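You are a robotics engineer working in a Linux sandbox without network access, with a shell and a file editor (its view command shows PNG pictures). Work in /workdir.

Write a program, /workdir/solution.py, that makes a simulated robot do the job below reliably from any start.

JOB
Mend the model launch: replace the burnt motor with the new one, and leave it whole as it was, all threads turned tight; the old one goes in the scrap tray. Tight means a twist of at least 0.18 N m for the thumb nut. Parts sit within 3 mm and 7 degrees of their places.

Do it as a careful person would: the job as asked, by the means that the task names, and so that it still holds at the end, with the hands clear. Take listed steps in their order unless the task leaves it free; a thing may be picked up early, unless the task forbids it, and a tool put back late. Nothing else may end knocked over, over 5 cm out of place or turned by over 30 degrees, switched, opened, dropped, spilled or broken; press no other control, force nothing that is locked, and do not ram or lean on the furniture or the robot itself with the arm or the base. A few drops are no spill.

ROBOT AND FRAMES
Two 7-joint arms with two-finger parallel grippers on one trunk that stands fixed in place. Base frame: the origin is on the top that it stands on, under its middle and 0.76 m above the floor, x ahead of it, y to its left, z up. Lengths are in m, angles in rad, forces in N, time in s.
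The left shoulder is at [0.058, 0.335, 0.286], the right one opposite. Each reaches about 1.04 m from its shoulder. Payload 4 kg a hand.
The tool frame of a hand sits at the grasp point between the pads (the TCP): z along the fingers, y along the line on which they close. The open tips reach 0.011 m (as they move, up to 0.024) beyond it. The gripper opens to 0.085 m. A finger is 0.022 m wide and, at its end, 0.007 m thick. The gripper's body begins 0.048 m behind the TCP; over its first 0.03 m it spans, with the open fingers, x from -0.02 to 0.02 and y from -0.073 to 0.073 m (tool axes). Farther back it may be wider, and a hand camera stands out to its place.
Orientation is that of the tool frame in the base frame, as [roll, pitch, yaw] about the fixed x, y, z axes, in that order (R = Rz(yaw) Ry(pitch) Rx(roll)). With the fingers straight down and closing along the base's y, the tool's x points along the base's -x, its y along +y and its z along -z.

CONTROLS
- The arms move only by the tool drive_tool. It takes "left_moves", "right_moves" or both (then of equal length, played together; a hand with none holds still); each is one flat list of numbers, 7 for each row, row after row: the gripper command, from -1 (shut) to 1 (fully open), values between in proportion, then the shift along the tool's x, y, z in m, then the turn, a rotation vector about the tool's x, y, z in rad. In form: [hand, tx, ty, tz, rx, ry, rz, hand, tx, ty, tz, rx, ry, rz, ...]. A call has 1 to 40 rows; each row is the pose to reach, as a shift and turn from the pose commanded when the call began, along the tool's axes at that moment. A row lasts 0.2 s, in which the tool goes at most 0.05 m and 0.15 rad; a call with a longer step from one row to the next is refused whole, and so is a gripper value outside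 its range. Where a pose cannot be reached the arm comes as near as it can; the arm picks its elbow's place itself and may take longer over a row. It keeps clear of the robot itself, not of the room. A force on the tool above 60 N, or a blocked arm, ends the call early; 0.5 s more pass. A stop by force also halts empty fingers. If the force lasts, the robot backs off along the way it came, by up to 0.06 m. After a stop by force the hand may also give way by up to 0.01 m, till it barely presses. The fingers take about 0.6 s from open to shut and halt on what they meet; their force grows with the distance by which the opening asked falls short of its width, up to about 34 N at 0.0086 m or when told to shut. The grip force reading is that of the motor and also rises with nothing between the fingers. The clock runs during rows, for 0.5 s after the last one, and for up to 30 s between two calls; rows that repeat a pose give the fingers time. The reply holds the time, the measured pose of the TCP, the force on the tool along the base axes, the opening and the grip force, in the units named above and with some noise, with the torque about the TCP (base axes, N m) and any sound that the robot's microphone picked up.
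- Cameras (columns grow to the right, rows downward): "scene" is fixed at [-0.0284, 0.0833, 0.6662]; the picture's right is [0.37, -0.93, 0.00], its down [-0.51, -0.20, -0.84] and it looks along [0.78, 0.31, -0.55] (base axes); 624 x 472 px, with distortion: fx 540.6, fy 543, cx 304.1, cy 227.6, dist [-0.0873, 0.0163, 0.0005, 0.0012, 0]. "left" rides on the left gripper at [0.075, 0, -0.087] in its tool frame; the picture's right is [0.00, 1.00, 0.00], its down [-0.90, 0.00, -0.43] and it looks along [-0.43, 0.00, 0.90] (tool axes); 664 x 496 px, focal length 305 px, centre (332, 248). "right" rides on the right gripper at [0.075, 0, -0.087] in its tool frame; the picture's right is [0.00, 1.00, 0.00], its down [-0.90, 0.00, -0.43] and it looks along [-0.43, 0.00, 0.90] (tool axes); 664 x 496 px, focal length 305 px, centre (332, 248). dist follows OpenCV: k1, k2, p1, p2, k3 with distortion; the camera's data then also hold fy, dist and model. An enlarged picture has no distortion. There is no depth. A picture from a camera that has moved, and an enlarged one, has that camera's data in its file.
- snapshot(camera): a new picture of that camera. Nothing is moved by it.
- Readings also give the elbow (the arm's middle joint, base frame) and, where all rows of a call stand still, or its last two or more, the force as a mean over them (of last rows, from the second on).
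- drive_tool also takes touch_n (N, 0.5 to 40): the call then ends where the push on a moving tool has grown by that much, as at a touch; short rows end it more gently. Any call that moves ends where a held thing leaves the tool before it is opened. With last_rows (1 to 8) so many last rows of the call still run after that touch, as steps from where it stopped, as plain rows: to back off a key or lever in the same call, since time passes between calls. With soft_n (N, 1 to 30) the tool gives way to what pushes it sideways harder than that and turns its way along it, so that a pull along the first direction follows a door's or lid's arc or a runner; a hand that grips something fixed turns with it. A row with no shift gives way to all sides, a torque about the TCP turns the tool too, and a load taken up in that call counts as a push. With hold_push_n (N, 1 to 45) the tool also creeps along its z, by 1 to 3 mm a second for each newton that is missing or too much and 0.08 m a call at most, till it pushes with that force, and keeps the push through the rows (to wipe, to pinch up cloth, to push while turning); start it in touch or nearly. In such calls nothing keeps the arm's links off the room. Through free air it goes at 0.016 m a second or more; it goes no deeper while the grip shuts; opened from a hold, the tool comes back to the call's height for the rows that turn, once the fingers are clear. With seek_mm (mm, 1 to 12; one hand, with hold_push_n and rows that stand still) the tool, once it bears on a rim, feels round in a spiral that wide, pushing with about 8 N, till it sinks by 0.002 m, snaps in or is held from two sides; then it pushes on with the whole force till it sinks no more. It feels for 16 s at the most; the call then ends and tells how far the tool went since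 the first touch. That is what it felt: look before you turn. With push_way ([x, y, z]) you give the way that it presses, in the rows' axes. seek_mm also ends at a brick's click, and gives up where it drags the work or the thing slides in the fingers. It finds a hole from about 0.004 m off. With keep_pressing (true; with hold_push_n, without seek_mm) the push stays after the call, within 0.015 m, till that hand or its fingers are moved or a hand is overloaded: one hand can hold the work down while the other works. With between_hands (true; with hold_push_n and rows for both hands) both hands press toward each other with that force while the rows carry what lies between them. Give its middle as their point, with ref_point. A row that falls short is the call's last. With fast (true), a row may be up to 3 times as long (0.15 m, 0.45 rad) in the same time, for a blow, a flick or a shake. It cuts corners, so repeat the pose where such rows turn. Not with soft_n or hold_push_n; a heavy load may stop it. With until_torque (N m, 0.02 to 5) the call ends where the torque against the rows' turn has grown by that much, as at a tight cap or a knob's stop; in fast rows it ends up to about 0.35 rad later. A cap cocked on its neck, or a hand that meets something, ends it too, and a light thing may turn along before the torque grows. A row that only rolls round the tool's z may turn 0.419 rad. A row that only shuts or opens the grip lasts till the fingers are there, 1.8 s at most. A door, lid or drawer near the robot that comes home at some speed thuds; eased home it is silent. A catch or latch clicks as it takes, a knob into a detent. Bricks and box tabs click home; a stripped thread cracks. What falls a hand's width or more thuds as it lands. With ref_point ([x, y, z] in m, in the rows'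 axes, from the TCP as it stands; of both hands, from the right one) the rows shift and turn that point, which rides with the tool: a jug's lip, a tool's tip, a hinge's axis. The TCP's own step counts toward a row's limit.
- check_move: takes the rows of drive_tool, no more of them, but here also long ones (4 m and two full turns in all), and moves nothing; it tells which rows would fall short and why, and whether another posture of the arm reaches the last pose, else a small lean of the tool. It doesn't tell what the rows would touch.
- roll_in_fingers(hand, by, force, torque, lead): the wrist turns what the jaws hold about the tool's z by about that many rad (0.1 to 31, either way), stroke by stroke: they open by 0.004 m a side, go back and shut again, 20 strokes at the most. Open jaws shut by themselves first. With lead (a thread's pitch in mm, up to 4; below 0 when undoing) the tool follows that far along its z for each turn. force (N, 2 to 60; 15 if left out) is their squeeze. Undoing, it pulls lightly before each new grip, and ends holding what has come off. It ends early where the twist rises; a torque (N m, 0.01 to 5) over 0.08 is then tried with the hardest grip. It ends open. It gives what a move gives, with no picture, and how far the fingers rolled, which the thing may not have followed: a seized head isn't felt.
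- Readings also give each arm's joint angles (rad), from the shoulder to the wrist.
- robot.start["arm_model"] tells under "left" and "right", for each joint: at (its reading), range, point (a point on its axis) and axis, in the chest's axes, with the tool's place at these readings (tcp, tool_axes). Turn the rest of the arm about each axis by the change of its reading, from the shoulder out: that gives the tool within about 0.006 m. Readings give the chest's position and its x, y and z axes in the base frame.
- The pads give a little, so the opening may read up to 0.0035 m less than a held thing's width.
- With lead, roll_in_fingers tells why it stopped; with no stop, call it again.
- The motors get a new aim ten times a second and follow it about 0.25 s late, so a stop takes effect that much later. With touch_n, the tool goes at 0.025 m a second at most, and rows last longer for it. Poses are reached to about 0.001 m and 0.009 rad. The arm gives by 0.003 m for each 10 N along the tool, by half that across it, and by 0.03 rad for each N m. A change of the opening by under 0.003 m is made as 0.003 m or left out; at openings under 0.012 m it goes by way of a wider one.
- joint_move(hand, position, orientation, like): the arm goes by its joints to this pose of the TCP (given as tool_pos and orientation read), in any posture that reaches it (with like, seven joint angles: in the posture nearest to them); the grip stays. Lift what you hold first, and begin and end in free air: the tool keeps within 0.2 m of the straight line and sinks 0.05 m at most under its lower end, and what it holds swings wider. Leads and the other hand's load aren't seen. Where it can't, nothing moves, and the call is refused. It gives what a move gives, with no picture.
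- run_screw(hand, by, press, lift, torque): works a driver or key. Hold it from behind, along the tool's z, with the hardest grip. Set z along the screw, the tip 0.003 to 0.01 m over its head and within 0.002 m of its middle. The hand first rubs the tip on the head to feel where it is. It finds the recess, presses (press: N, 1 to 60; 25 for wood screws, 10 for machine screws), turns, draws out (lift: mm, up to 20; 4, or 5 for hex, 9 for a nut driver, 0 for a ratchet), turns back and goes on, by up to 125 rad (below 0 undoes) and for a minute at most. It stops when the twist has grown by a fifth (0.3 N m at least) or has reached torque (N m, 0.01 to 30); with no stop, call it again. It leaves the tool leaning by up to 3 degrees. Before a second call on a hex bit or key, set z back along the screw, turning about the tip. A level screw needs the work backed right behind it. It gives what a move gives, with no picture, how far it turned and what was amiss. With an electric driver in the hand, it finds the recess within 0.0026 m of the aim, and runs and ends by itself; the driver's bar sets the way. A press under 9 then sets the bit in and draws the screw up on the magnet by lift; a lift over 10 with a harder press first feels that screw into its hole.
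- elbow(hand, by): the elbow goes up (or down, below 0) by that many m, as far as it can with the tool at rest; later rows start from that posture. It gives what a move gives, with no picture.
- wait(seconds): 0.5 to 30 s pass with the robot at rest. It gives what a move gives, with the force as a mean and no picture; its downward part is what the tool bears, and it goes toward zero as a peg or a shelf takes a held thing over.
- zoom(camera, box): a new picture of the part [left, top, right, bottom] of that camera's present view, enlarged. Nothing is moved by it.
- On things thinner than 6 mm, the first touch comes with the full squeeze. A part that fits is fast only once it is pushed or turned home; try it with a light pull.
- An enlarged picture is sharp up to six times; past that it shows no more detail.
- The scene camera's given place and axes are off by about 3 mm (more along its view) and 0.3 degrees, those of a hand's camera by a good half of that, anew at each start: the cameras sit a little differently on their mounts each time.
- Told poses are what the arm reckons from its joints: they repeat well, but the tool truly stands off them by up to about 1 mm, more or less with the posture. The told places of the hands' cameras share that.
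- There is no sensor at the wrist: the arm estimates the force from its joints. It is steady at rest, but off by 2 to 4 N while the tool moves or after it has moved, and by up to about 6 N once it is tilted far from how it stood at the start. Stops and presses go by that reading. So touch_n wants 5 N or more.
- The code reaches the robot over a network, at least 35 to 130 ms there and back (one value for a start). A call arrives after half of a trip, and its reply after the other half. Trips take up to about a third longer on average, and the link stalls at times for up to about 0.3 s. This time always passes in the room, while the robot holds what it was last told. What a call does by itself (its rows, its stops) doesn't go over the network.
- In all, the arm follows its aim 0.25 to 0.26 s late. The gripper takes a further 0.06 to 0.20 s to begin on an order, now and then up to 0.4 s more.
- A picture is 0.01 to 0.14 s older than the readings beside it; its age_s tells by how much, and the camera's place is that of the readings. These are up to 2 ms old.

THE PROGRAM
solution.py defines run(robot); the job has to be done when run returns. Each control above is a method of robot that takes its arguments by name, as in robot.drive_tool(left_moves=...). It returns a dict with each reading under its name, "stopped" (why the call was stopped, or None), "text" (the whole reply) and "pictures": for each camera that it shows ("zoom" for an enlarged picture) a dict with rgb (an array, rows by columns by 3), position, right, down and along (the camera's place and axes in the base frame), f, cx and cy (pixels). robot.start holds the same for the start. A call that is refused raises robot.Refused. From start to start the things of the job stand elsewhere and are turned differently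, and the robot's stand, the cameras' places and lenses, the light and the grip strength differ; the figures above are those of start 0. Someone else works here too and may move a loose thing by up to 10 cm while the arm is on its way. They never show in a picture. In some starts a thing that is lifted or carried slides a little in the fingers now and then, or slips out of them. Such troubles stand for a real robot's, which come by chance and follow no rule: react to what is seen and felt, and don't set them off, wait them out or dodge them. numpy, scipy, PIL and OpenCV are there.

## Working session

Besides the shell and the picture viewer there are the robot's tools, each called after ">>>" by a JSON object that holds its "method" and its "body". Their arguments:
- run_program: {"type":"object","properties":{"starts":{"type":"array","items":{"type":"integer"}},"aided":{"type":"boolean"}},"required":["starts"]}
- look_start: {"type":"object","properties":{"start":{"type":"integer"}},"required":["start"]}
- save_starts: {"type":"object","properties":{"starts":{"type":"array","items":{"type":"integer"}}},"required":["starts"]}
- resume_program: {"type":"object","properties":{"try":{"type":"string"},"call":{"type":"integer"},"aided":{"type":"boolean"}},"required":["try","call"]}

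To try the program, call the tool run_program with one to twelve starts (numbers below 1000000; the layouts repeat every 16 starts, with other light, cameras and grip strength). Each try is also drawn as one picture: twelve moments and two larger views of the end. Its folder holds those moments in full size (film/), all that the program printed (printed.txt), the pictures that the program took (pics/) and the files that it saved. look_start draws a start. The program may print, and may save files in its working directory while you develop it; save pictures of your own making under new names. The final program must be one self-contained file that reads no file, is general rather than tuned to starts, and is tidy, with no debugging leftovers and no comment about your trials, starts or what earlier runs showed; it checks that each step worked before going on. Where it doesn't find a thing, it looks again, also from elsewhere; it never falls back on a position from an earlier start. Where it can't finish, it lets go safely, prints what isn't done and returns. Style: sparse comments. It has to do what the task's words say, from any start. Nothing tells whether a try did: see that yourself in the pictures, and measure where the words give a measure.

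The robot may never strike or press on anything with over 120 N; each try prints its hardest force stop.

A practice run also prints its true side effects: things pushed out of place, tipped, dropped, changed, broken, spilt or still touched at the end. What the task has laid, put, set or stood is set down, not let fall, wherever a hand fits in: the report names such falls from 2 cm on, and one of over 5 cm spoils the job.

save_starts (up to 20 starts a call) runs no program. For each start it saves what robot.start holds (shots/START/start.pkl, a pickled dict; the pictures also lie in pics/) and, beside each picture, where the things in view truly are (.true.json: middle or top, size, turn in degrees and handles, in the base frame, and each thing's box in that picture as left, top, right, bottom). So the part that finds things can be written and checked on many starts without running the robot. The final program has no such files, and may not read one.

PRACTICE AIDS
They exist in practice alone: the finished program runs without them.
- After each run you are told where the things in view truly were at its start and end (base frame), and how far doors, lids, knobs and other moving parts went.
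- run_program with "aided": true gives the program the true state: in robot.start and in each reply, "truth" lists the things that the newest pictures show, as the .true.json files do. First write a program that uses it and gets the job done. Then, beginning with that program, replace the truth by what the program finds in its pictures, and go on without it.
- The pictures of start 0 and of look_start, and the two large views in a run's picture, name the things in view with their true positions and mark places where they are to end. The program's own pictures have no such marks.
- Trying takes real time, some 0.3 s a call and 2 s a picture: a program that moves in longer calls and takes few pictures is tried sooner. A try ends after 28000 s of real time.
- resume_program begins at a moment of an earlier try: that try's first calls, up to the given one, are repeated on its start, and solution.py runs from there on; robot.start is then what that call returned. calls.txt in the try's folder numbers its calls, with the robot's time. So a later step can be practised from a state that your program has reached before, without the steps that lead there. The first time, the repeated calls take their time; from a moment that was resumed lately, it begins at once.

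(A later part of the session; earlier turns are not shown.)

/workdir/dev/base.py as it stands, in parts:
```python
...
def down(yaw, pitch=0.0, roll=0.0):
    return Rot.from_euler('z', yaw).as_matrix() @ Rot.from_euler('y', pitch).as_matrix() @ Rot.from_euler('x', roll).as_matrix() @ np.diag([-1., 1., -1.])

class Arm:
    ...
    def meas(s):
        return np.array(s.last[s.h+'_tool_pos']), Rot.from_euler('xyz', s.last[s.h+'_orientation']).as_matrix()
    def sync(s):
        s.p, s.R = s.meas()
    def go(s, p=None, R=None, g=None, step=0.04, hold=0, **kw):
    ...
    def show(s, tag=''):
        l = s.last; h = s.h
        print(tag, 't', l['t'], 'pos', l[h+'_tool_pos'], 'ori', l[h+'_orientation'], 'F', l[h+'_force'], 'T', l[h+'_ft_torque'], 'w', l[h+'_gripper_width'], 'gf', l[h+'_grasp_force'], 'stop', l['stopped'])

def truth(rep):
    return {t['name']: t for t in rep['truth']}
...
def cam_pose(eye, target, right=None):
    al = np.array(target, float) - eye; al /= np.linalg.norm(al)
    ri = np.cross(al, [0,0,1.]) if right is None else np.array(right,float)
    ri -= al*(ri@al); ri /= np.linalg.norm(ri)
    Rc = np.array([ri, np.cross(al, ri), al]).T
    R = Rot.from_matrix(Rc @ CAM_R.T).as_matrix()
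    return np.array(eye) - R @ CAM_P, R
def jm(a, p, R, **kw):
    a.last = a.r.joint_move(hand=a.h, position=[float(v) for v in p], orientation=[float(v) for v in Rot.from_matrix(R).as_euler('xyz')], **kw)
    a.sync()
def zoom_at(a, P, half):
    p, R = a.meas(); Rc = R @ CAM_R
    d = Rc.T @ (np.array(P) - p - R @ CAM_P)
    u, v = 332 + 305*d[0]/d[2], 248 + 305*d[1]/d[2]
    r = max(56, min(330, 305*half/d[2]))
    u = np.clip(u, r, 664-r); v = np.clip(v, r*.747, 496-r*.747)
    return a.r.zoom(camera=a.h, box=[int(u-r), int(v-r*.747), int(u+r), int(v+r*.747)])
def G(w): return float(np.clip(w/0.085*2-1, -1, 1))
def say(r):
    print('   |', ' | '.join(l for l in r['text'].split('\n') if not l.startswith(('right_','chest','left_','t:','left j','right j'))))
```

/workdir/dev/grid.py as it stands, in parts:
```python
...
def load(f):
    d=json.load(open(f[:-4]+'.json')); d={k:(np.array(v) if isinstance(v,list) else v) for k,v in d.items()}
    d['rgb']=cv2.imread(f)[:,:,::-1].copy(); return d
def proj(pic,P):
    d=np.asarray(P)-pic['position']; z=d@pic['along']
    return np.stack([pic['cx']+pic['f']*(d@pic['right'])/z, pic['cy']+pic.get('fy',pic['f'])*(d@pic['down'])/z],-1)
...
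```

View /workdir/pics/a.png

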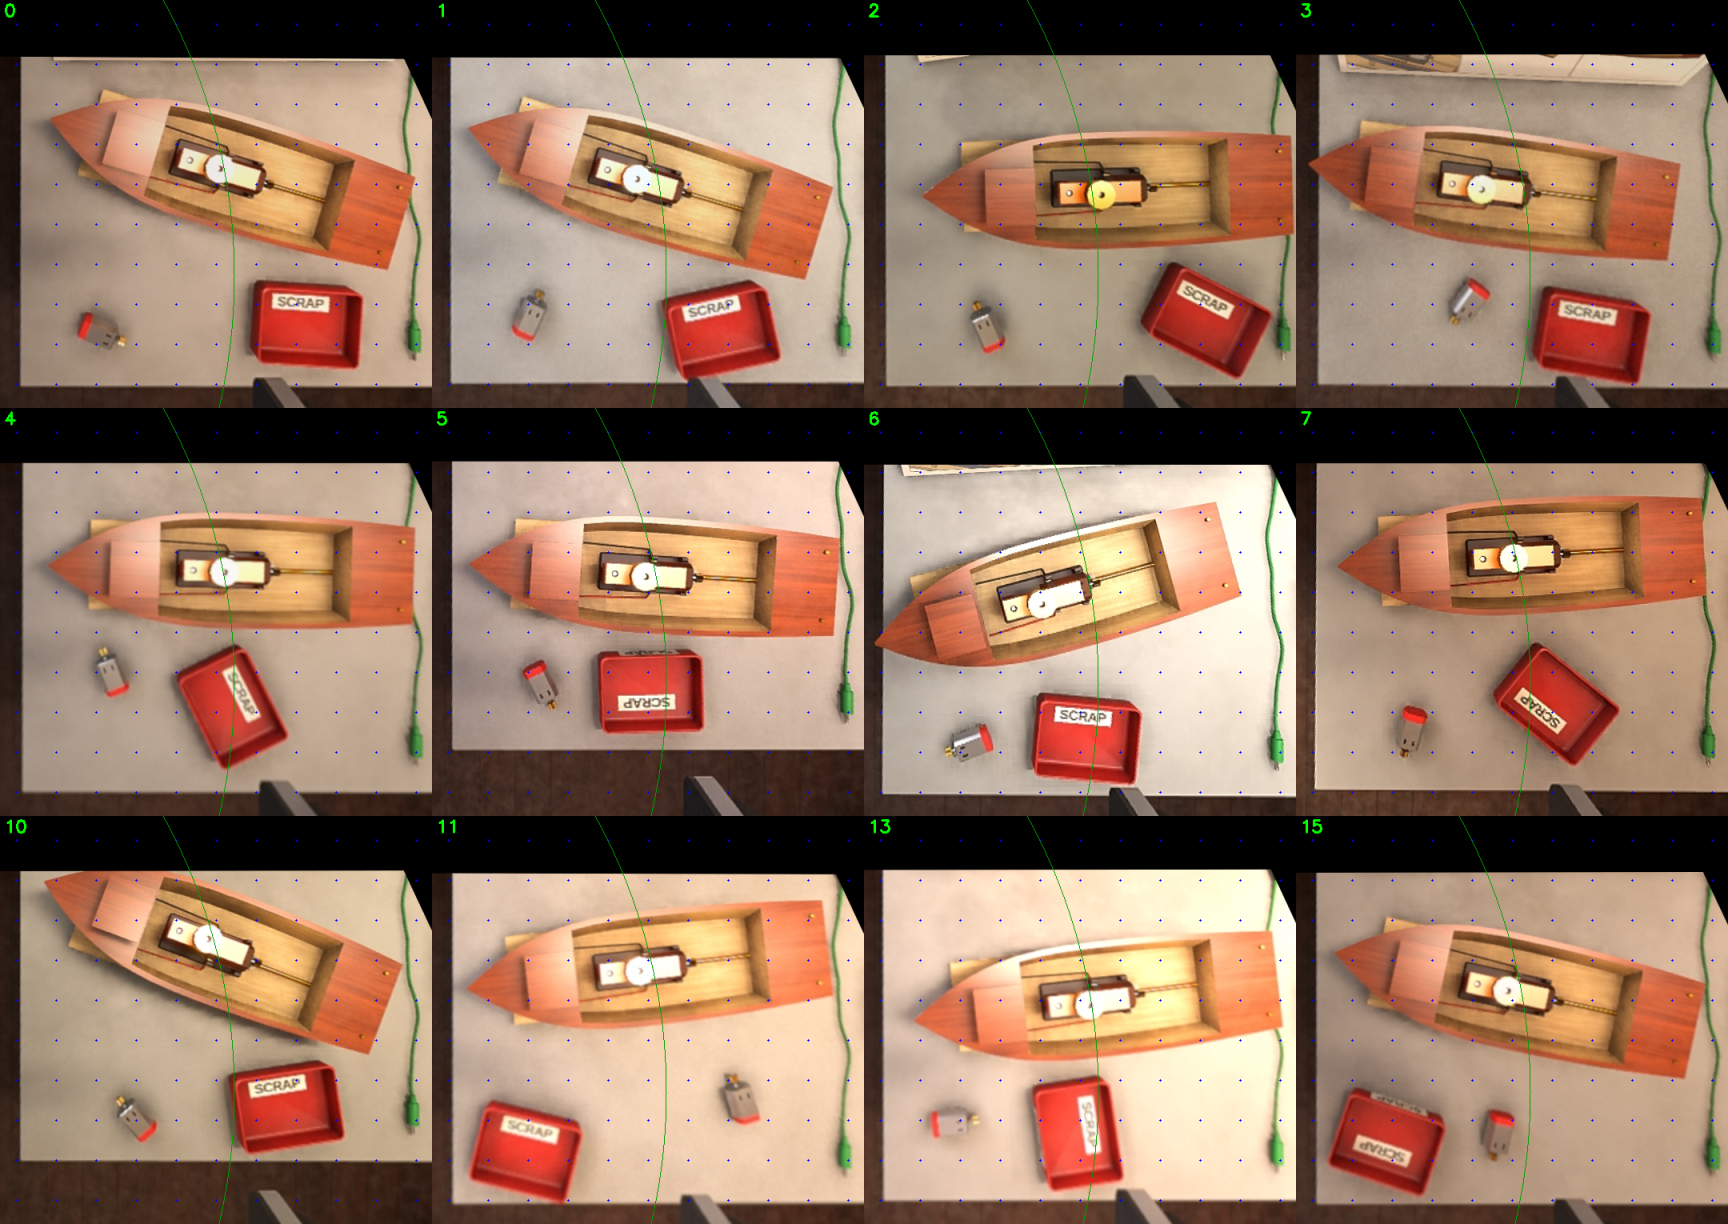

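```bash
cd /workdir; cat dev/base.py > solution.py; cat >> solution.py <<'E'

def run(robot):
    a = Arm(robot); b = Arm(robot, 'right'); Z = np.array([0,0,1.])
    c = np.array([0.55, 0.42, 0.22])
    a.go(c)
    tgt = c + 0.05*Z
    p, R = cam_pose(tgt - [0,0.62,0], tgt)
    jm(b, p, R)
    out = []
    def shot():
        z = zoom_at(b, tgt, 0.15); out.append((z['pictures']['zoom'], a.meas(), a.last['left_gripper_width']))
    shot()
    a.go(None, down(-np.pi/2)); 
    a.go(None, down(-np.pi/2), hold=1); shot()
    a.go(g=G(0.045), hold=2); shot()
    a.go(g=G(0.025), hold=2); shot()
    pickle.dump(out, open('hand.pkl','wb'))
E
```

```text
(no output)
```

>>> {"method": "run_program", "body": {"starts": [7]}}

```text
start 7: the program crashed; ended at 2 s after 2 calls; force stops 0; side effects: none; picture: runs/009_start7/film.png
truly, at the start (base frame, m): launch hull middle [0.736, 0.496, 0.03], turned 3.0 degrees; new motor middle [0.624, 0.276, -0.008], turned -105.0 degrees; motor clamp middle [0.725, 0.495, 0.062], turned 3.0 degrees; thumb nut middle [0.72, 0.495, 0.075], turned 3.0 degrees; burnt motor middle [0.763, 0.498, 0.045], turned 3.0 degrees; scrap tray top [0.799, 0.318, -0.016], turned 141.0 degrees; launch leaflet middle [0.754, 0.755, 0.113], turned -1.0 degrees
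truly, at the end (base frame, m): launch hull middle [0.736, 0.496, 0.03], turned 3.0 degrees; new motor middle [0.624, 0.276, -0.008], turned -105.0 degrees; motor clamp middle [0.725, 0.495, 0.062], turned 3.0 degrees; thumb nut middle [0.72, 0.495, 0.075], turned 3.0 degrees; burnt motor middle [0.763, 0.498, 0.045], turned 3.0 degrees; scrap tray top [0.799, 0.318, -0.016], turned 141.0 degrees; scrap tray middle [0.799, 0.318, -0.006], turned 141.0 degrees; launch leaflet middle [0.754, 0.755, 0.113], turned -1.0 degrees
Traceback (most recent call last):
  File "solution.py", line 78, in run
    jm(b, p, R)
    ~~^^^^^^^^^
  File "solution.py", line 59, in jm
    a.last = a.r.joint_move(hand=a.h, position=[float(v) for v in p], orientation=[float(v) for v in Rot.from_matrix(R).as_euler('xyz')], **kw)
             ~~~~~~~~~~~~~~^^^^^^^^^^^^^^^^^^^^^^^^^^^^^^^^^^^^^^^^^^^^^^^^^^^^^^^^^^^^^^^^^^^^^^^^^^^^^^^^^^^^^^^^^^^^^^^^^^^^^^^^^^^^^^^^^^^^
Refused: it found no way there; nothing moved
```

```bash
cd /workdir; python3 - <<'E'
import sys; sys.path.insert(0,'/workdir/dev')
from grid import *
import pickle
out=pickle.load(open('runs/009_start7/hand.pkl','rb'))
ims=[]
for pic,(p,R),w in out:
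    s=3; a=np.arange(-130*s,100*s)/s/1e3; b=np.arange(150*s,-35*s,-1)/s/1e3
    P=p+a[None,:,None]*np.array([1.,0,0])+b[:,None,None]*np.array([0,0,1.])
    uv=proj(pic,P).astype(np.float32)-0.5
    im=cv2.remap(pic['rgb'],uv[...,0],uv[...,1],cv2.INTER_CUBIC); im=(255*(im/255.)**.55).astype(np.uint8).copy()
    for x in range(-130,100,10):
        for y in range(-30,150,10): cv2.circle(im,((x+130)*s,(150-y)*s),2 if x%50==0 and y%50==0 else 1,(0,255,0) if x and y else (255,0,0),-1)
    cv2.putText(im,str(w),(5,20),0,0.7,(0,255,0),2); ims.append(im)
cv2.imwrite('pics/a.png',np.vstack([np.hstack(ims[:2]),np.hstack(ims[2:])])[:,:,::-1])
E
```

```text
Traceback (most recent call last):
  File "<stdin>", line 4, in <module>
FileNotFoundError: [Errno 2] No such file or directory: 'runs/009_start7/hand.pkl'
```

View /workdir/pics/a.png

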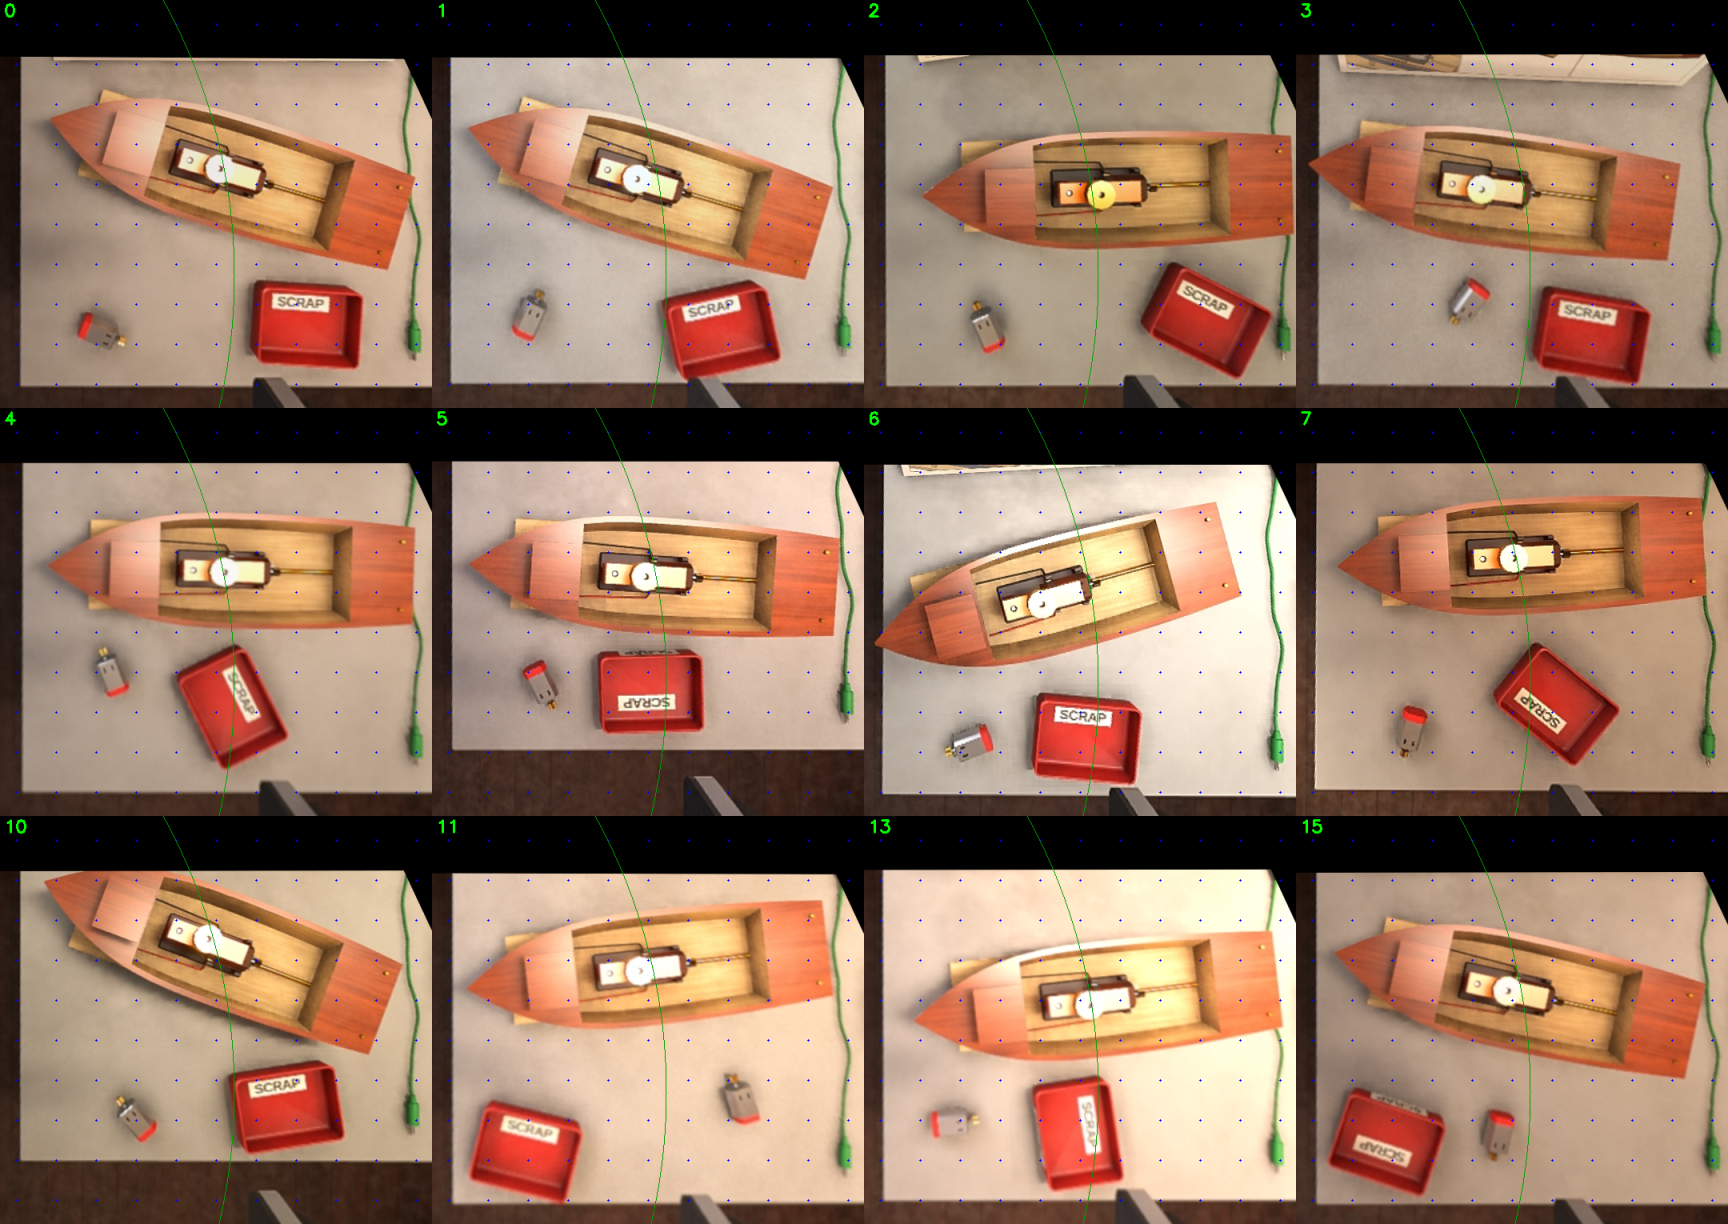

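```bash
cd /workdir; python3 - <<'E'
s=open('solution.py').read()
s=s.replace("""    p, R = cam_pose(tgt - [0,0.62,0], tgt)
    jm(b, p, R)
""","""    for d, ri in [([0,0.45,-0.02],None),([0,0.45,-0.02],[-1,0,0]),([0,0.45,0],[0,0,1]),([0,0.45,0],[0,0,-1]),([0.1,0.4,-0.05],None),([0.05,0.4,-0.15],None)]:
        p, R = cam_pose(tgt - d, tgt, ri)
        try: jm(b, p, R); print(d, ri); break
        except robot.Refused: pass
""")
open('solution.py','w').write(s)
E
```

```text
(no output)
```

>>> {"method": "run_program", "body": {"starts": [7], "aided": true}}

```text
start 7: the program ran to its end; ended at 20 s after 11 calls; force stops 0; side effects: none; picture: runs/010_start7/film.png
truly, at the start (base frame, m): launch hull middle [0.736, 0.496, 0.03], turned 3.0 degrees; new motor middle [0.624, 0.276, -0.008], turned -105.0 degrees; motor clamp middle [0.725, 0.495, 0.062], turned 3.0 degrees; thumb nut middle [0.72, 0.495, 0.075], turned 3.0 degrees; burnt motor middle [0.763, 0.498, 0.045], turned 3.0 degrees; scrap tray top [0.799, 0.318, -0.016], turned 141.0 degrees; launch leaflet middle [0.754, 0.755, 0.113], turned -1.0 degrees
truly, at the end (base frame, m): launch hull middle [0.736, 0.496, 0.03], turned 3.0 degrees; new motor middle [0.624, 0.276, -0.008], turned -105.0 degrees; motor clamp middle [0.725, 0.495, 0.062], turned 3.0 degrees; thumb nut middle [0.72, 0.495, 0.075], turned 3.0 degrees; burnt motor middle [0.763, 0.498, 0.045], turned 3.0 degrees; scrap tray top [0.799, 0.318, -0.016], turned 141.0 degrees; scrap tray middle [0.799, 0.318, -0.006], turned 141.0 degrees; launch leaflet middle [0.754, 0.755, 0.113], turned -1.0 degrees
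[0, 0.45, -0.02] [-1, 0, 0]
```

```bash
cd /workdir; rm pics/a.png; python3 - <<'E'
import sys; sys.path.insert(0,'/workdir/dev')
from grid import *
import pickle
out=pickle.load(open('runs/010_start7/hand.pkl','rb'))
ims=[]
for pic,(p,R),w in out:
    s=2.5; a=np.arange(-130*s,100*s)/s/1e3; b=np.arange(150*s,-35*s,-1)/s/1e3
    P=p+a[None,:,None]*np.array([1.,0,0])+b[:,None,None]*np.array([0,0,1.])
    uv=proj(pic,P).astype(np.float32)-0.5
    im=cv2.remap(pic['rgb'],uv[...,0],uv[...,1],cv2.INTER_CUBIC); im=(255*(im/255.)**.55).astype(np.uint8).copy()
    for x in range(-130,100,10):
        for y in range(-30,150,10): cv2.circle(im,(int((x+130)*s),int((150-y)*s)),2 if x%50==0 and y%50==0 else 1,(0,255,0) if x and y else (255,0,0),-1)
    cv2.putText(im,str(w),(5,20),0,0.7,(0,255,0),2); ims.append(im)
cv2.imwrite('pics/a.png',np.vstack([np.hstack(ims[:2]),np.hstack(ims[2:])])[:,:,::-1])
E
```

```text
(no output)
```

View /workdir/pics/a.png

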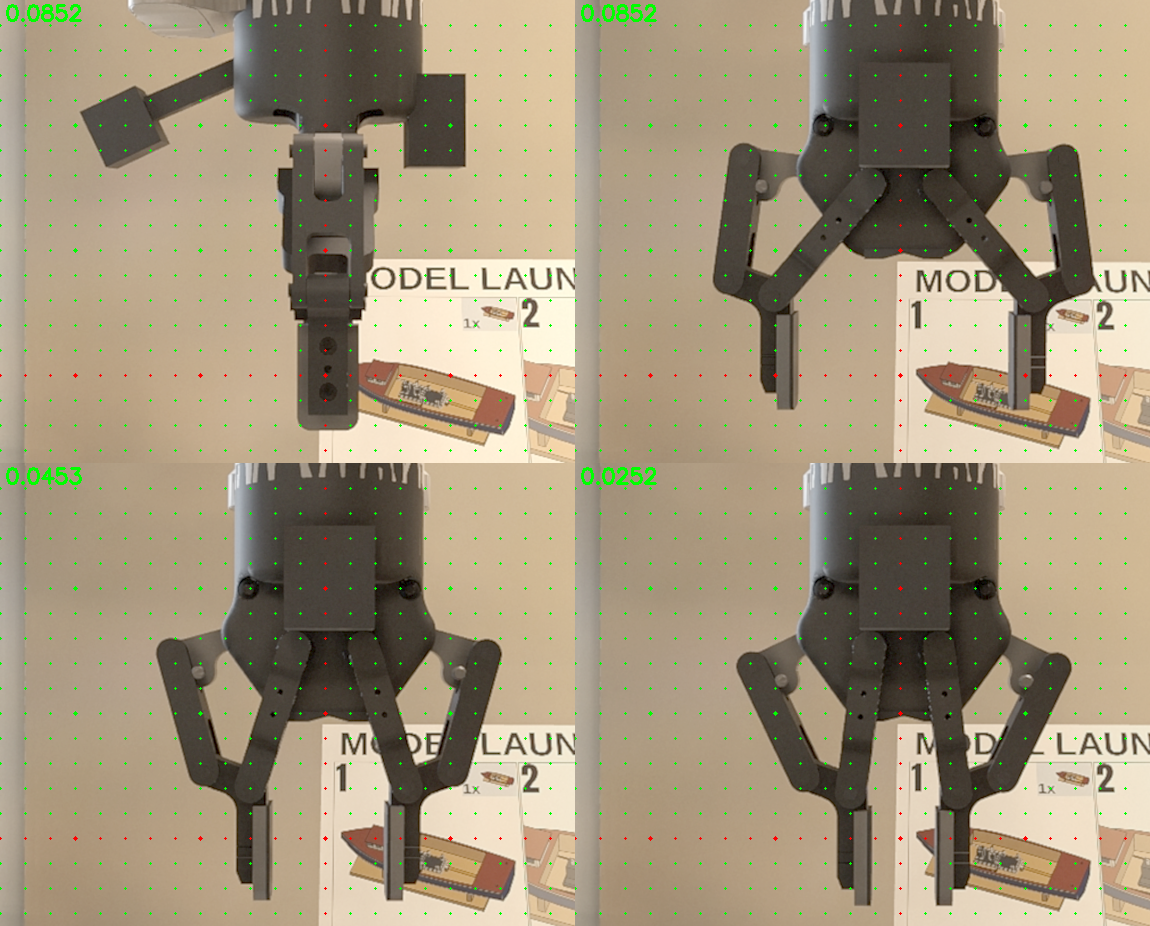

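```bash
cd /workdir
cat dev/base.py > solution.py; cat >> solution.py <<'E'

import sys
Z = np.array([0,0,1.]); SH = np.array([0.058,0.335,0.286])
def dirv(y): return np.array([np.cos(y), np.sin(y), 0])
def lean(p, yaw, ang):
    d = (np.array(p)-SH)*[1,1,0]; d /= np.linalg.norm(d)
    return Rot.from_rotvec(-np.cross(Z, d)*ang).as_matrix() @ down(yaw)
def need(p, lim=0.70):
    for ang in np.radians(np.arange(0,50,1.)):
        if np.linalg.norm(p - 0.31*lean(p,0,ang)[:,2] - SH) < lim: return ang
def run(robot):
    out = sys.stdout; sys.stdout = open('log.txt','w',buffering=1)
    try: job(robot)
    except Exception as e:
        import traceback; traceback.print_exc(file=sys.stdout); print('FAIL', repr(e), file=out)
    sys.stdout = out
def job(robot):
    a = Arm(robot); T = {}; seen = {}; a.yaw = 0
    def upd(tag=''):
        T.update(truth(a.last)); a.show(tag)
        for n in ('launch hull','new motor','motor clamp','thumb nut','burnt motor','scrap tray'):
            t = T[n]; v = (t.get('centre', t.get('top')), t['yaw'], t.get('tilt'))
            if seen.get(n) != v: print('      ', n, v); seen[n] = v
    def P(n): return np.array(T[n].get('centre', T[n].get('top')))
    def Y(n): return np.radians(T[n]['yaw'])
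    def to(p, yaw, ang=0, **kw):
        n = int(abs(yaw-a.yaw)//2)+1; p0 = a.p; y0 = a.yaw
        for i in range(1, n+1):
            q = p0 + (np.array(p)-p0)*i/n
            a.go(q, lean(q, y0+(yaw-y0)*i/n, ang), **kw)
        a.yaw = yaw
    def wrap(y): return -((-y) % (2*np.pi))
    def xy(p, z): return np.array([p[0], p[1], z])
    def held(w, tag):
        upd(tag)
        if abs(a.last['left_gripper_width'] - w) > 0.004:
            a.last = robot.wait(seconds=2); robot.snapshot(camera='scene'); upd('lost'); raise RuntimeError('lost '+tag)
    def boat(u, z): return xy(P('launch hull') + (u-0.0157)*dirv(Y('launch hull')), z)
    def spot(avoid):
        best = None
        for x in np.arange(0.55, 0.72, 0.01):
            for y in np.arange(0.24, 0.42, 0.01):
                p = np.array([x,y,0]); v = np.cross(dirv(Y('launch hull')), p-P('launch hull'))[2]
                c = min([abs(v)-0.10, np.linalg.norm((p-P('scrap tray'))[:2])-0.085] + [np.linalg.norm((p-P(n))[:2])-0.05 for n in avoid])
                if best is None or c > best[0]: best = (c, p)
        return best[1]
    def pick(n, off, z, yawf, wopen, w, ang=0):
        for k in range(3):
            p = P(n) + off*dirv(Y(n))
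            to(xy(p, a.p[2]), yawf(), max(ang, need(xy(p, a.p[2]), 0.72)), g=G(wopen)); to(xy(p, z+0.045), yawf(), ang); upd('over '+n)
            if np.linalg.norm(P(n) + off*dirv(Y(n)) - p) < 0.004: break
            to(xy(a.p, 0.125), a.yaw, ang)
        p = xy(p, z-0.024) - 0.024*a.R[:,2]
        a.go(p + 0.015*Z); a.go(p, step=0.005, touch_n=7); upd('at '+n)
        a.go(g=-1, hold=4); held(w, 'grip '+n)
        a.go(a.p+0.025*Z, step=0.008); held(w, 'lift '+n); a.go(xy(a.p, 0.125), step=0.02); held(w, 'up '+n)
    def put(n, p, z, yaw, w, ang=0):
        to(xy(p, 0.125), yaw, ang, step=0.03); held(w, 'carry '+n)
        to(xy(p, z+0.015), yaw, ang, step=0.03); held(w, 'low '+n)
        a.go(xy(p, z-0.01), step=0.003, touch_n=6); upd('down '+n)
        a.go(g=G(w+0.012), hold=2); a.go(xy(a.p, 0.125)); upd('left '+n)
    def fit(n, target, zhover, zend, w, ang, push, off=0):
        yaw = Y('launch hull') - np.pi
        to(xy(target(), 0.125), yaw, ang, step=0.03); held(w, 'carry '+n)
        a.go(a.p + xy(target() - P(n) - off*dirv(Y(n)), 0) + (zhover-P(n)[2])*Z, step=0.02); held(w, 'hover '+n)
        zoom_at(a, a.p - 0.02*Z, 0.05)
        a.go(a.p + xy(target() - P(n) - off*dirv(Y(n)), 0)); upd('aim')
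        r = a.go(a.p + (zend-0.004-P(n)[2])*Z, step=0.002, touch_n=push); upd('seat '+n); say(r)
    def roll(**kw):
        for i in range(8):
            a.last = r = robot.roll_in_fingers(hand='left', **kw); a.sync(); upd('roll'); say(r)
            if r['stopped']: return r
    upd('start')
    yb = Y('launch hull') - np.pi
    to([0.62,0.43,0.25], -1.5); to(boat(0, 0.14), yb, g=G(0.045)); upd('over nut'); robot.snapshot(camera='left')
    a.go(xy(P('thumb nut'), 0.094), step=0.01)
    r = roll(by=-31, force=20, lead=-1.0); a.g = -1
    a.go(xy(a.p, 0.125), step=0.01); held(0.0267, 'nut up'); zoom_at(a, a.p - 0.02*Z, 0.04)
    a.yaw = wrap(np.arctan2(-a.R[1,0], -a.R[0,0]))
    put('thumb nut', spot(['new motor']), 0.006, yb, 0.0267)
    pick('motor clamp', -0.002, 0.083, lambda: Y('motor clamp')-np.pi, 0.036, 0.0205); zoom_at(a, a.p - 0.02*Z, 0.06)
    put('motor clamp', spot(['new motor','thumb nut']), 0.006, yb, 0.0205)
    ang = need(boat(0.0365, 0.125), 0.715)
    pick('burnt motor', -0.007, 0.064, lambda: Y('burnt motor')-np.pi, 0.042, 0.03, ang)
    tr = P('scrap tray'); an = need(xy(tr, 0.125), 0.70)
    put('burnt motor', xy(tr,0) - 0.024*np.sin(an)*np.array([1,0,0]), 0.018, yb, 0.03, an)
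    to(boat(0.0, 0.14), yb, ang, g=1); robot.snapshot(camera='left'); zoom_at(a, boat(0.03,0.04), 0.05)
    pick('new motor', -0.007, 0.010, lambda: wrap(Y('new motor')-np.pi), 0.046, 0.03, 0)
    fit('new motor', lambda: boat(0.0435,0), 0.065, 0.0455, 0.03, min(ang,0.05), 12)
    a.go(g=G(0.042), hold=2); a.go(xy(a.p, 0.125)); upd('left'); zoom_at(a, boat(0.03,0.04), 0.05)
    pick('motor clamp', -0.002, 0.006, lambda: wrap(Y('motor clamp')-np.pi), 0.036, 0.0205)
    fit('motor clamp', lambda: boat(0.005,0), 0.087, 0.062, 0.0205, 0, 8)
    a.go(g=G(0.034), hold=2); a.go(xy(a.p, 0.125)); upd('left'); zoom_at(a, boat(0.01,0.06), 0.06)
    pick('thumb nut', 0, 0.007, lambda: yb, 0.045, 0.0267)
    fit('thumb nut', lambda: boat(0,0), 0.090, 0.078, 0.0267, 0, 6)
    r = roll(by=31, force=20, lead=1.0, torque=0.25); a.g = G(0.04)
    a.go(xy(a.p, 0.14), step=0.02); upd('end'); zoom_at(a, boat(0.01,0.06), 0.06)
E
```

```text
(no output)
```

>>> {"method": "run_program", "body": {"starts": [32,33,34,39,46,48,49,55,62,64,71,78], "aided": true}}

```text
start 32: the program ran to its end; ended at 265 s after 11 calls; force stops 0; side effects: none; picture: runs/011_start32/film.png
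truly, at the start (base frame, m): launch hull middle [0.736, 0.475, 0.03], turned -17.0 degrees; new motor middle [0.61, 0.273, -0.008], turned -23.0 degrees; motor clamp middle [0.726, 0.478, 0.062], turned -17.0 degrees; thumb nut middle [0.721, 0.48, 0.075], turned -17.0 degrees; burnt motor middle [0.763, 0.467, 0.045], turned -17.0 degrees; scrap tray top [0.853, 0.287, -0.016], turned -4.0 degrees; launch leaflet middle [0.757, 0.703, 0.113], turned 0.0 degrees
truly, at the end (base frame, m): launch hull middle [0.736, 0.475, 0.03], turned -16.0 degrees; new motor middle [0.61, 0.273, -0.008], turned -23.0 degrees; motor clamp middle [0.725, 0.477, 0.062], turned -17.0 degrees; thumb nut middle [0.736, 0.512, 0.041], turned 16.0 degrees; burnt motor middle [0.763, 0.468, 0.046], turned -16.0 degrees; scrap tray top [0.853, 0.287, -0.016], turned -4.0 degrees; launch leaflet middle [0.757, 0.703, 0.113], turned 0.0 degrees; scrap tray middle [0.853, 0.287, -0.006], turned -4.0 degrees; green lead middle [0.994, 0.443, -0.018]; green plug middle [0.994, 0.626, -0.014], turned 0.0 degrees; green plug middle [0.994, 0.26, -0.014], turned -180.0 degrees; blue plug middle [1.107, 0.332, -0.014], turned 90.0 degrees
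FAIL RuntimeError('lost nut up')

start 33: the program ran to its end; ended at 245 s after 11 calls; force stops 0; side effects: ln nut is still touched; picture: runs/011_start33/film.png
truly, at the start (base frame, m): launch hull middle [0.724, 0.462, 0.03], turned -17.0 degrees; new motor middle [0.608, 0.294, -0.008], turned 66.0 degrees; motor clamp middle [0.714, 0.465, 0.062], turned -17.0 degrees; thumb nut middle [0.709, 0.466, 0.075], turned -17.0 degrees; burnt motor middle [0.751, 0.454, 0.045], turned -17.0 degrees; scrap tray top [0.834, 0.275, -0.016], turned 12.0 degrees; launch leaflet middle [0.753, 0.753, 0.113], turned -5.0 degrees
truly, at the end (base frame, m): launch hull middle [0.724, 0.462, 0.03], turned -17.0 degrees; new motor middle [0.608, 0.294, -0.008], turned 66.0 degrees; motor clamp middle [0.713, 0.465, 0.062], turned -17.0 degrees; thumb nut middle [0.706, 0.423, 0.102], turned 27.0 degrees; burnt motor middle [0.75, 0.454, 0.046], turned -17.0 degrees; scrap tray top [0.834, 0.275, -0.016], turned 12.0 degrees; scrap tray middle [0.834, 0.275, -0.006], turned 12.0 degrees; green lead middle [0.994, 0.443, -0.018]; launch leaflet middle [0.753, 0.753, 0.113], turned -5.0 degrees; green plug middle [0.994, 0.26, -0.014], turned -180.0 degrees; green plug middle [0.994, 0.626, -0.014], turned 0.0 degrees; blue plug middle [1.107, 0.332, -0.014], turned 90.0 degrees
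FAIL RuntimeError('reach')

start 34: the program ran to its end; ended at 548 s after 82 calls; force stops 0; side effects: none; picture: runs/011_start34/film.png
truly, at the start (base frame, m): launch hull middle [0.751, 0.453, 0.03], turned 2.0 degrees; new motor middle [0.628, 0.283, -0.008], turned 114.0 degrees; motor clamp middle [0.74, 0.453, 0.062], turned 2.0 degrees; thumb nut middle [0.735, 0.453, 0.075], turned 2.0 degrees; burnt motor middle [0.779, 0.454, 0.045], turned 2.0 degrees; scrap tray top [0.891, 0.291, -0.016], turned -27.0 degrees
truly, at the end (base frame, m): launch hull middle [0.747, 0.453, 0.03], turned 2.0 degrees; new motor middle [0.775, 0.454, 0.046], turned 2.0 degrees; motor clamp middle [0.736, 0.453, 0.062], turned 2.0 degrees; thumb nut middle [0.707, 0.235, -0.012], turned -63.0 degrees; burnt motor middle [0.894, 0.291, -0.004], turned 4.0 degrees; scrap tray top [0.891, 0.291, -0.016], turned -27.0 degrees; scrap tray middle [0.891, 0.291, -0.006], turned -27.0 degrees; green plug middle [0.994, 0.26, -0.014], turned -180.0 degrees; green lead middle [0.994, 0.443, -0.018]; yellow plug middle [1.104, 0.277, -0.014], turned 90.0 degrees; blue plug middle [1.107, 0.332, -0.014], turned 90.0 degrees
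FAIL RuntimeError('stop')

start 39: the program ran to its end; ended at 223 s after 10 calls; force stops 0; side effects: ln nut is still touched; picture: runs/011_start39/film.png
truly, at the start (base frame, m): launch hull middle [0.736, 0.496, 0.03], turned 3.0 degrees; new motor middle [0.624, 0.276, -0.008], turned -105.0 degrees; motor clamp middle [0.725, 0.495, 0.062], turned 3.0 degrees; thumb nut middle [0.72, 0.495, 0.075], turned 3.0 degrees; burnt motor middle [0.763, 0.498, 0.045], turned 3.0 degrees; scrap tray top [0.799, 0.318, -0.016], turned 141.0 degrees
truly, at the end (base frame, m): launch hull middle [0.736, 0.496, 0.03], turned 3.0 degrees; new motor middle [0.624, 0.276, -0.008], turned -105.0 degrees; motor clamp middle [0.725, 0.495, 0.062], turned 3.0 degrees; thumb nut middle [0.685, 0.462, 0.105], turned -142.0 degrees; burnt motor middle [0.763, 0.498, 0.046], turned 3.0 degrees; scrap tray top [0.799, 0.318, -0.016], turned 141.0 degrees; scrap tray middle [0.799, 0.318, -0.006], turned 141.0 degrees; launch leaflet middle [0.754, 0.755, 0.113], turned -1.0 degrees; green lead middle [0.994, 0.443, -0.018]; green plug middle [0.994, 0.626, -0.014], turned 0.0 degrees; green plug middle [0.994, 0.26, -0.014], turned -180.0 degrees
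FAIL RuntimeError('reach')

start 46: the program ran to its end; ended at 207 s after 10 calls; force stops 0; side effects: ln nut is still touched; picture: runs/011_start46/film.png
truly, at the start (base frame, m): launch hull middle [0.73, 0.502, 0.03], turned -5.0 degrees; new motor middle [0.569, 0.276, -0.008], turned -27.0 degrees; motor clamp middle [0.719, 0.503, 0.062], turned -5.0 degrees; thumb nut middle [0.714, 0.503, 0.075], turned -5.0 degrees; burnt motor middle [0.758, 0.5, 0.045], turned -5.0 degrees; scrap tray top [0.897, 0.333, -0.016], turned -155.0 degrees
truly, at the end (base frame, m): launch hull middle [0.73, 0.502, 0.03], turned -5.0 degrees; new motor middle [0.569, 0.276, -0.008], turned -27.0 degrees; motor clamp middle [0.719, 0.503, 0.062], turned -5.0 degrees; thumb nut middle [0.713, 0.459, 0.106], turned 32.0 degrees; burnt motor middle [0.757, 0.5, 0.046], turned -5.0 degrees; scrap tray top [0.897, 0.333, -0.016], turned -155.0 degrees; scrap tray middle [0.897, 0.333, -0.006], turned -155.0 degrees; launch leaflet middle [0.742, 0.728, 0.113], turned 2.0 degrees; green lead middle [0.994, 0.443, -0.018]; green plug middle [0.994, 0.626, -0.014], turned 0.0 degrees; green plug middle [0.994, 0.26, -0.014], turned -180.0 degrees; blue plug middle [1.107, 0.332, -0.014], turned 90.0 degrees
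FAIL RuntimeError('reach')

start 48: the program ran to its end; ended at 523 s after 89 calls; force stops 0; side effects: none; picture: runs/011_start48/film.png
truly, at the start (base frame, m): launch hull middle [0.737, 0.475, 0.03], turned -17.0 degrees; new motor middle [0.61, 0.272, -0.008], turned -23.0 degrees; motor clamp middle [0.726, 0.478, 0.062], turned -17.0 degrees; thumb nut middle [0.721, 0.48, 0.075], turned -17.0 degrees; burnt motor middle [0.763, 0.467, 0.045], turned -17.0 degrees; scrap tray top [0.853, 0.286, -0.016], turned -4.0 degrees
truly, at the end (base frame, m): launch hull middle [0.734, 0.475, 0.03], turned -16.0 degrees; new motor middle [0.761, 0.467, 0.045], turned -16.0 degrees; motor clamp middle [0.724, 0.478, 0.062], turned -16.0 degrees; thumb nut middle [0.719, 0.479, 0.075], turned -79.0 degrees; burnt motor middle [0.857, 0.284, -0.004], turned -19.0 degrees; scrap tray top [0.853, 0.286, -0.016], turned -4.0 degrees; launch leaflet middle [0.758, 0.703, 0.113], turned 0.0 degrees; scrap tray middle [0.853, 0.286, -0.006], turned -4.0 degrees; green lead middle [0.994, 0.443, -0.018]; green plug middle [0.994, 0.626, -0.014], turned 0.0 degrees; green plug middle [0.994, 0.26, -0.014], turned -180.0 degrees; blue plug middle [1.107, 0.332, -0.014], turned 90.0 degrees

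start 49: the program ran to its end; ended at 459 s after 51 calls; force stops 0; side effects: none; picture: runs/011_start49/film.png
truly, at the start (base frame, m): launch hull middle [0.724, 0.462, 0.03], turned -17.0 degrees; new motor middle [0.608, 0.294, -0.008], turned 66.0 degrees; motor clamp middle [0.714, 0.465, 0.062], turned -17.0 degrees; thumb nut middle [0.709, 0.466, 0.075], turned -17.0 degrees; burnt motor middle [0.751, 0.454, 0.045], turned -17.0 degrees; scrap tray top [0.834, 0.275, -0.016], turned 12.0 degrees
truly, at the end (base frame, m): launch hull middle [0.721, 0.461, 0.03], turned -16.0 degrees; new motor middle [0.602, 0.297, -0.008], turned 64.0 degrees; motor clamp middle [0.553, 0.36, -0.015], turned -17.0 degrees; thumb nut middle [0.701, 0.24, -0.012], turned 118.0 degrees; burnt motor middle [0.837, 0.271, -0.004], turned -20.0 degrees; scrap tray top [0.834, 0.275, -0.016], turned 12.0 degrees; scrap tray middle [0.834, 0.275, -0.006], turned 12.0 degrees; green plug middle [0.994, 0.26, -0.014], turned -180.0 degrees; green lead middle [0.994, 0.443, -0.018]
FAIL RuntimeError('stop')

start 55: the program ran to its end; ended at 222 s after 10 calls; force stops 0; side effects: ln nut is still touched; picture: runs/011_start55/film.png
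truly, at the start (base frame, m): launch hull middle [0.736, 0.496, 0.03], turned 3.0 degrees; new motor middle [0.624, 0.276, -0.008], turned -105.0 degrees; motor clamp middle [0.725, 0.495, 0.062], turned 3.0 degrees; thumb nut middle [0.72, 0.495, 0.075], turned 3.0 degrees; burnt motor middle [0.763, 0.498, 0.045], turned 3.0 degrees; scrap tray top [0.799, 0.318, -0.016], turned 141.0 degrees
truly, at the end (base frame, m): launch hull middle [0.736, 0.496, 0.03], turned 3.0 degrees; new motor middle [0.624, 0.276, -0.008], turned -105.0 degrees; motor clamp middle [0.725, 0.495, 0.062], turned 3.0 degrees; thumb nut middle [0.684, 0.463, 0.105], turned -141.0 degrees; burnt motor middle [0.763, 0.498, 0.046], turned 3.0 degrees; scrap tray top [0.799, 0.318, -0.016], turned 141.0 degrees; scrap tray middle [0.799, 0.318, -0.006], turned 141.0 degrees; launch leaflet middle [0.754, 0.755, 0.113], turned -1.0 degrees; green lead middle [0.994, 0.443, -0.018]; green plug middle [0.994, 0.626, -0.014], turned 0.0 degrees; green plug middle [0.994, 0.26, -0.014], turned -180.0 degrees
FAIL RuntimeError('reach')

start 62: the program ran to its end; ended at 223 s after 10 calls; force stops 0; side effects: ln nut is still touched; picture: runs/011_start62/film.png
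truly, at the start (base frame, m): launch hull middle [0.73, 0.502, 0.03], turned -5.0 degrees; new motor middle [0.569, 0.276, -0.008], turned -27.0 degrees; motor clamp middle [0.719, 0.503, 0.062], turned -5.0 degrees; thumb nut middle [0.714, 0.503, 0.075], turned -5.0 degrees; burnt motor middle [0.758, 0.499, 0.045], turned -5.0 degrees; scrap tray top [0.898, 0.333, -0.016], turned -155.0 degrees
truly, at the end (base frame, m): launch hull middle [0.73, 0.502, 0.03], turned -5.0 degrees; new motor middle [0.569, 0.276, -0.008], turned -27.0 degrees; motor clamp middle [0.719, 0.502, 0.062], turned -5.0 degrees; thumb nut middle [0.714, 0.46, 0.104], turned -150.0 degrees; burnt motor middle [0.758, 0.499, 0.046], turned -5.0 degrees; scrap tray top [0.898, 0.333, -0.016], turned -155.0 degrees; scrap tray middle [0.898, 0.333, -0.006], turned -155.0 degrees; launch leaflet middle [0.742, 0.728, 0.113], turned 2.0 degrees; green lead middle [0.994, 0.443, -0.018]; green plug middle [0.994, 0.626, -0.014], turned 0.0 degrees; green plug middle [0.994, 0.26, -0.014], turned -180.0 degrees; blue plug middle [1.107, 0.332, -0.014], turned 90.0 degrees
FAIL RuntimeError('reach')

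start 64: the program ran to its end; ended at 207 s after 10 calls; force stops 0; side effects: ln nut is still touched; picture: runs/011_start64/film.png
truly, at the start (base frame, m): launch hull middle [0.736, 0.475, 0.03], turned -17.0 degrees; new motor middle [0.61, 0.273, -0.008], turned -23.0 degrees; motor clamp middle [0.726, 0.478, 0.062], turned -17.0 degrees; thumb nut middle [0.721, 0.48, 0.075], turned -17.0 degrees; burnt motor middle [0.763, 0.467, 0.045], turned -17.0 degrees; scrap tray top [0.853, 0.287, -0.016], turned -4.0 degrees
truly, at the end (base frame, m): launch hull middle [0.736, 0.475, 0.03], turned -16.0 degrees; new motor middle [0.61, 0.273, -0.008], turned -23.0 degrees; motor clamp middle [0.726, 0.478, 0.062], turned -16.0 degrees; thumb nut middle [0.719, 0.449, 0.104], turned 29.0 degrees; burnt motor middle [0.763, 0.467, 0.046], turned -16.0 degrees; scrap tray top [0.853, 0.287, -0.016], turned -4.0 degrees; scrap tray middle [0.853, 0.287, -0.006], turned -4.0 degrees; launch leaflet middle [0.757, 0.703, 0.113], turned 0.0 degrees; green lead middle [0.994, 0.443, -0.018]; green plug middle [0.994, 0.626, -0.014], turned 0.0 degrees; green plug middle [0.994, 0.26, -0.014], turned -180.0 degrees; blue plug middle [1.107, 0.332, -0.014], turned 90.0 degrees; yellow plug middle [1.104, 0.277, -0.014], turned 90.0 degrees
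FAIL RuntimeError('reach')

start 71: the program ran to its end; ended at 452 s after 13 calls; force stops 0; side effects: none; picture: runs/011_start71/film.png
truly, at the start (base frame, m): launch hull middle [0.736, 0.496, 0.03], turned 3.0 degrees; new motor middle [0.624, 0.276, -0.008], turned -105.0 degrees; motor clamp middle [0.725, 0.495, 0.062], turned 3.0 degrees; thumb nut middle [0.72, 0.495, 0.075], turned 3.0 degrees; burnt motor middle [0.764, 0.497, 0.045], turned 3.0 degrees; scrap tray top [0.799, 0.318, -0.016], turned 141.0 degrees
truly, at the end (base frame, m): launch hull middle [0.735, 0.496, 0.03], turned 3.0 degrees; new motor middle [0.624, 0.276, -0.008], turned -105.0 degrees; motor clamp middle [0.724, 0.495, 0.062], turned 3.0 degrees; thumb nut middle [0.719, 0.495, 0.081], turned -130.0 degrees; burnt motor middle [0.763, 0.497, 0.046], turned 3.0 degrees; scrap tray top [0.799, 0.318, -0.016], turned 141.0 degrees; scrap tray middle [0.799, 0.318, -0.006], turned 141.0 degrees; launch leaflet middle [0.754, 0.755, 0.113], turned -1.0 degrees; green lead middle [0.994, 0.443, -0.018]; green plug middle [0.994, 0.626, -0.014], turned 0.0 degrees; green plug middle [0.994, 0.26, -0.014], turned -180.0 degrees; blue plug middle [1.107, 0.332, -0.014], turned 90.0 degrees
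FAIL RuntimeError('lost nut up')

start 78: the program ran to its end; ended at 575 s after 39 calls; force stops 0; side effects: none; picture: runs/011_start78/film.png
truly, at the start (base frame, m): launch hull middle [0.73, 0.502, 0.03], turned -5.0 degrees; new motor middle [0.569, 0.276, -0.008], turned -27.0 degrees; motor clamp middle [0.719, 0.503, 0.062], turned -5.0 degrees; thumb nut middle [0.714, 0.503, 0.075], turned -5.0 degrees; burnt motor middle [0.758, 0.499, 0.045], turned -5.0 degrees; scrap tray top [0.898, 0.333, -0.016], turned -155.0 degrees; launch leaflet middle [0.742, 0.728, 0.113], turned 2.0 degrees
truly, at the end (base frame, m): launch hull middle [0.726, 0.501, 0.03], turned -5.0 degrees; new motor middle [0.569, 0.276, -0.008], turned -27.0 degrees; motor clamp middle [0.662, 0.34, -0.015], turned -6.0 degrees; thumb nut middle [0.711, 0.24, -0.012], turned 87.0 degrees; burnt motor middle [0.786, 0.463, 0.041], turned 0.0 degrees; scrap tray top [0.898, 0.333, -0.016], turned -155.0 degrees; scrap tray middle [0.898, 0.333, -0.006], turned -155.0 degrees; green lead middle [0.994, 0.443, -0.018]; launch leaflet middle [0.742, 0.728, 0.113], turned 2.0 degrees; green plug middle [0.994, 0.26, -0.014], turned -180.0 degrees; green plug middle [0.994, 0.626, -0.014], turned 0.0 degrees; blue plug middle [1.107, 0.332, -0.014], turned 90.0 degrees; yellow plug middle [1.104, 0.277, -0.014], turned 90.0 degrees
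FAIL RuntimeError('stop')
```

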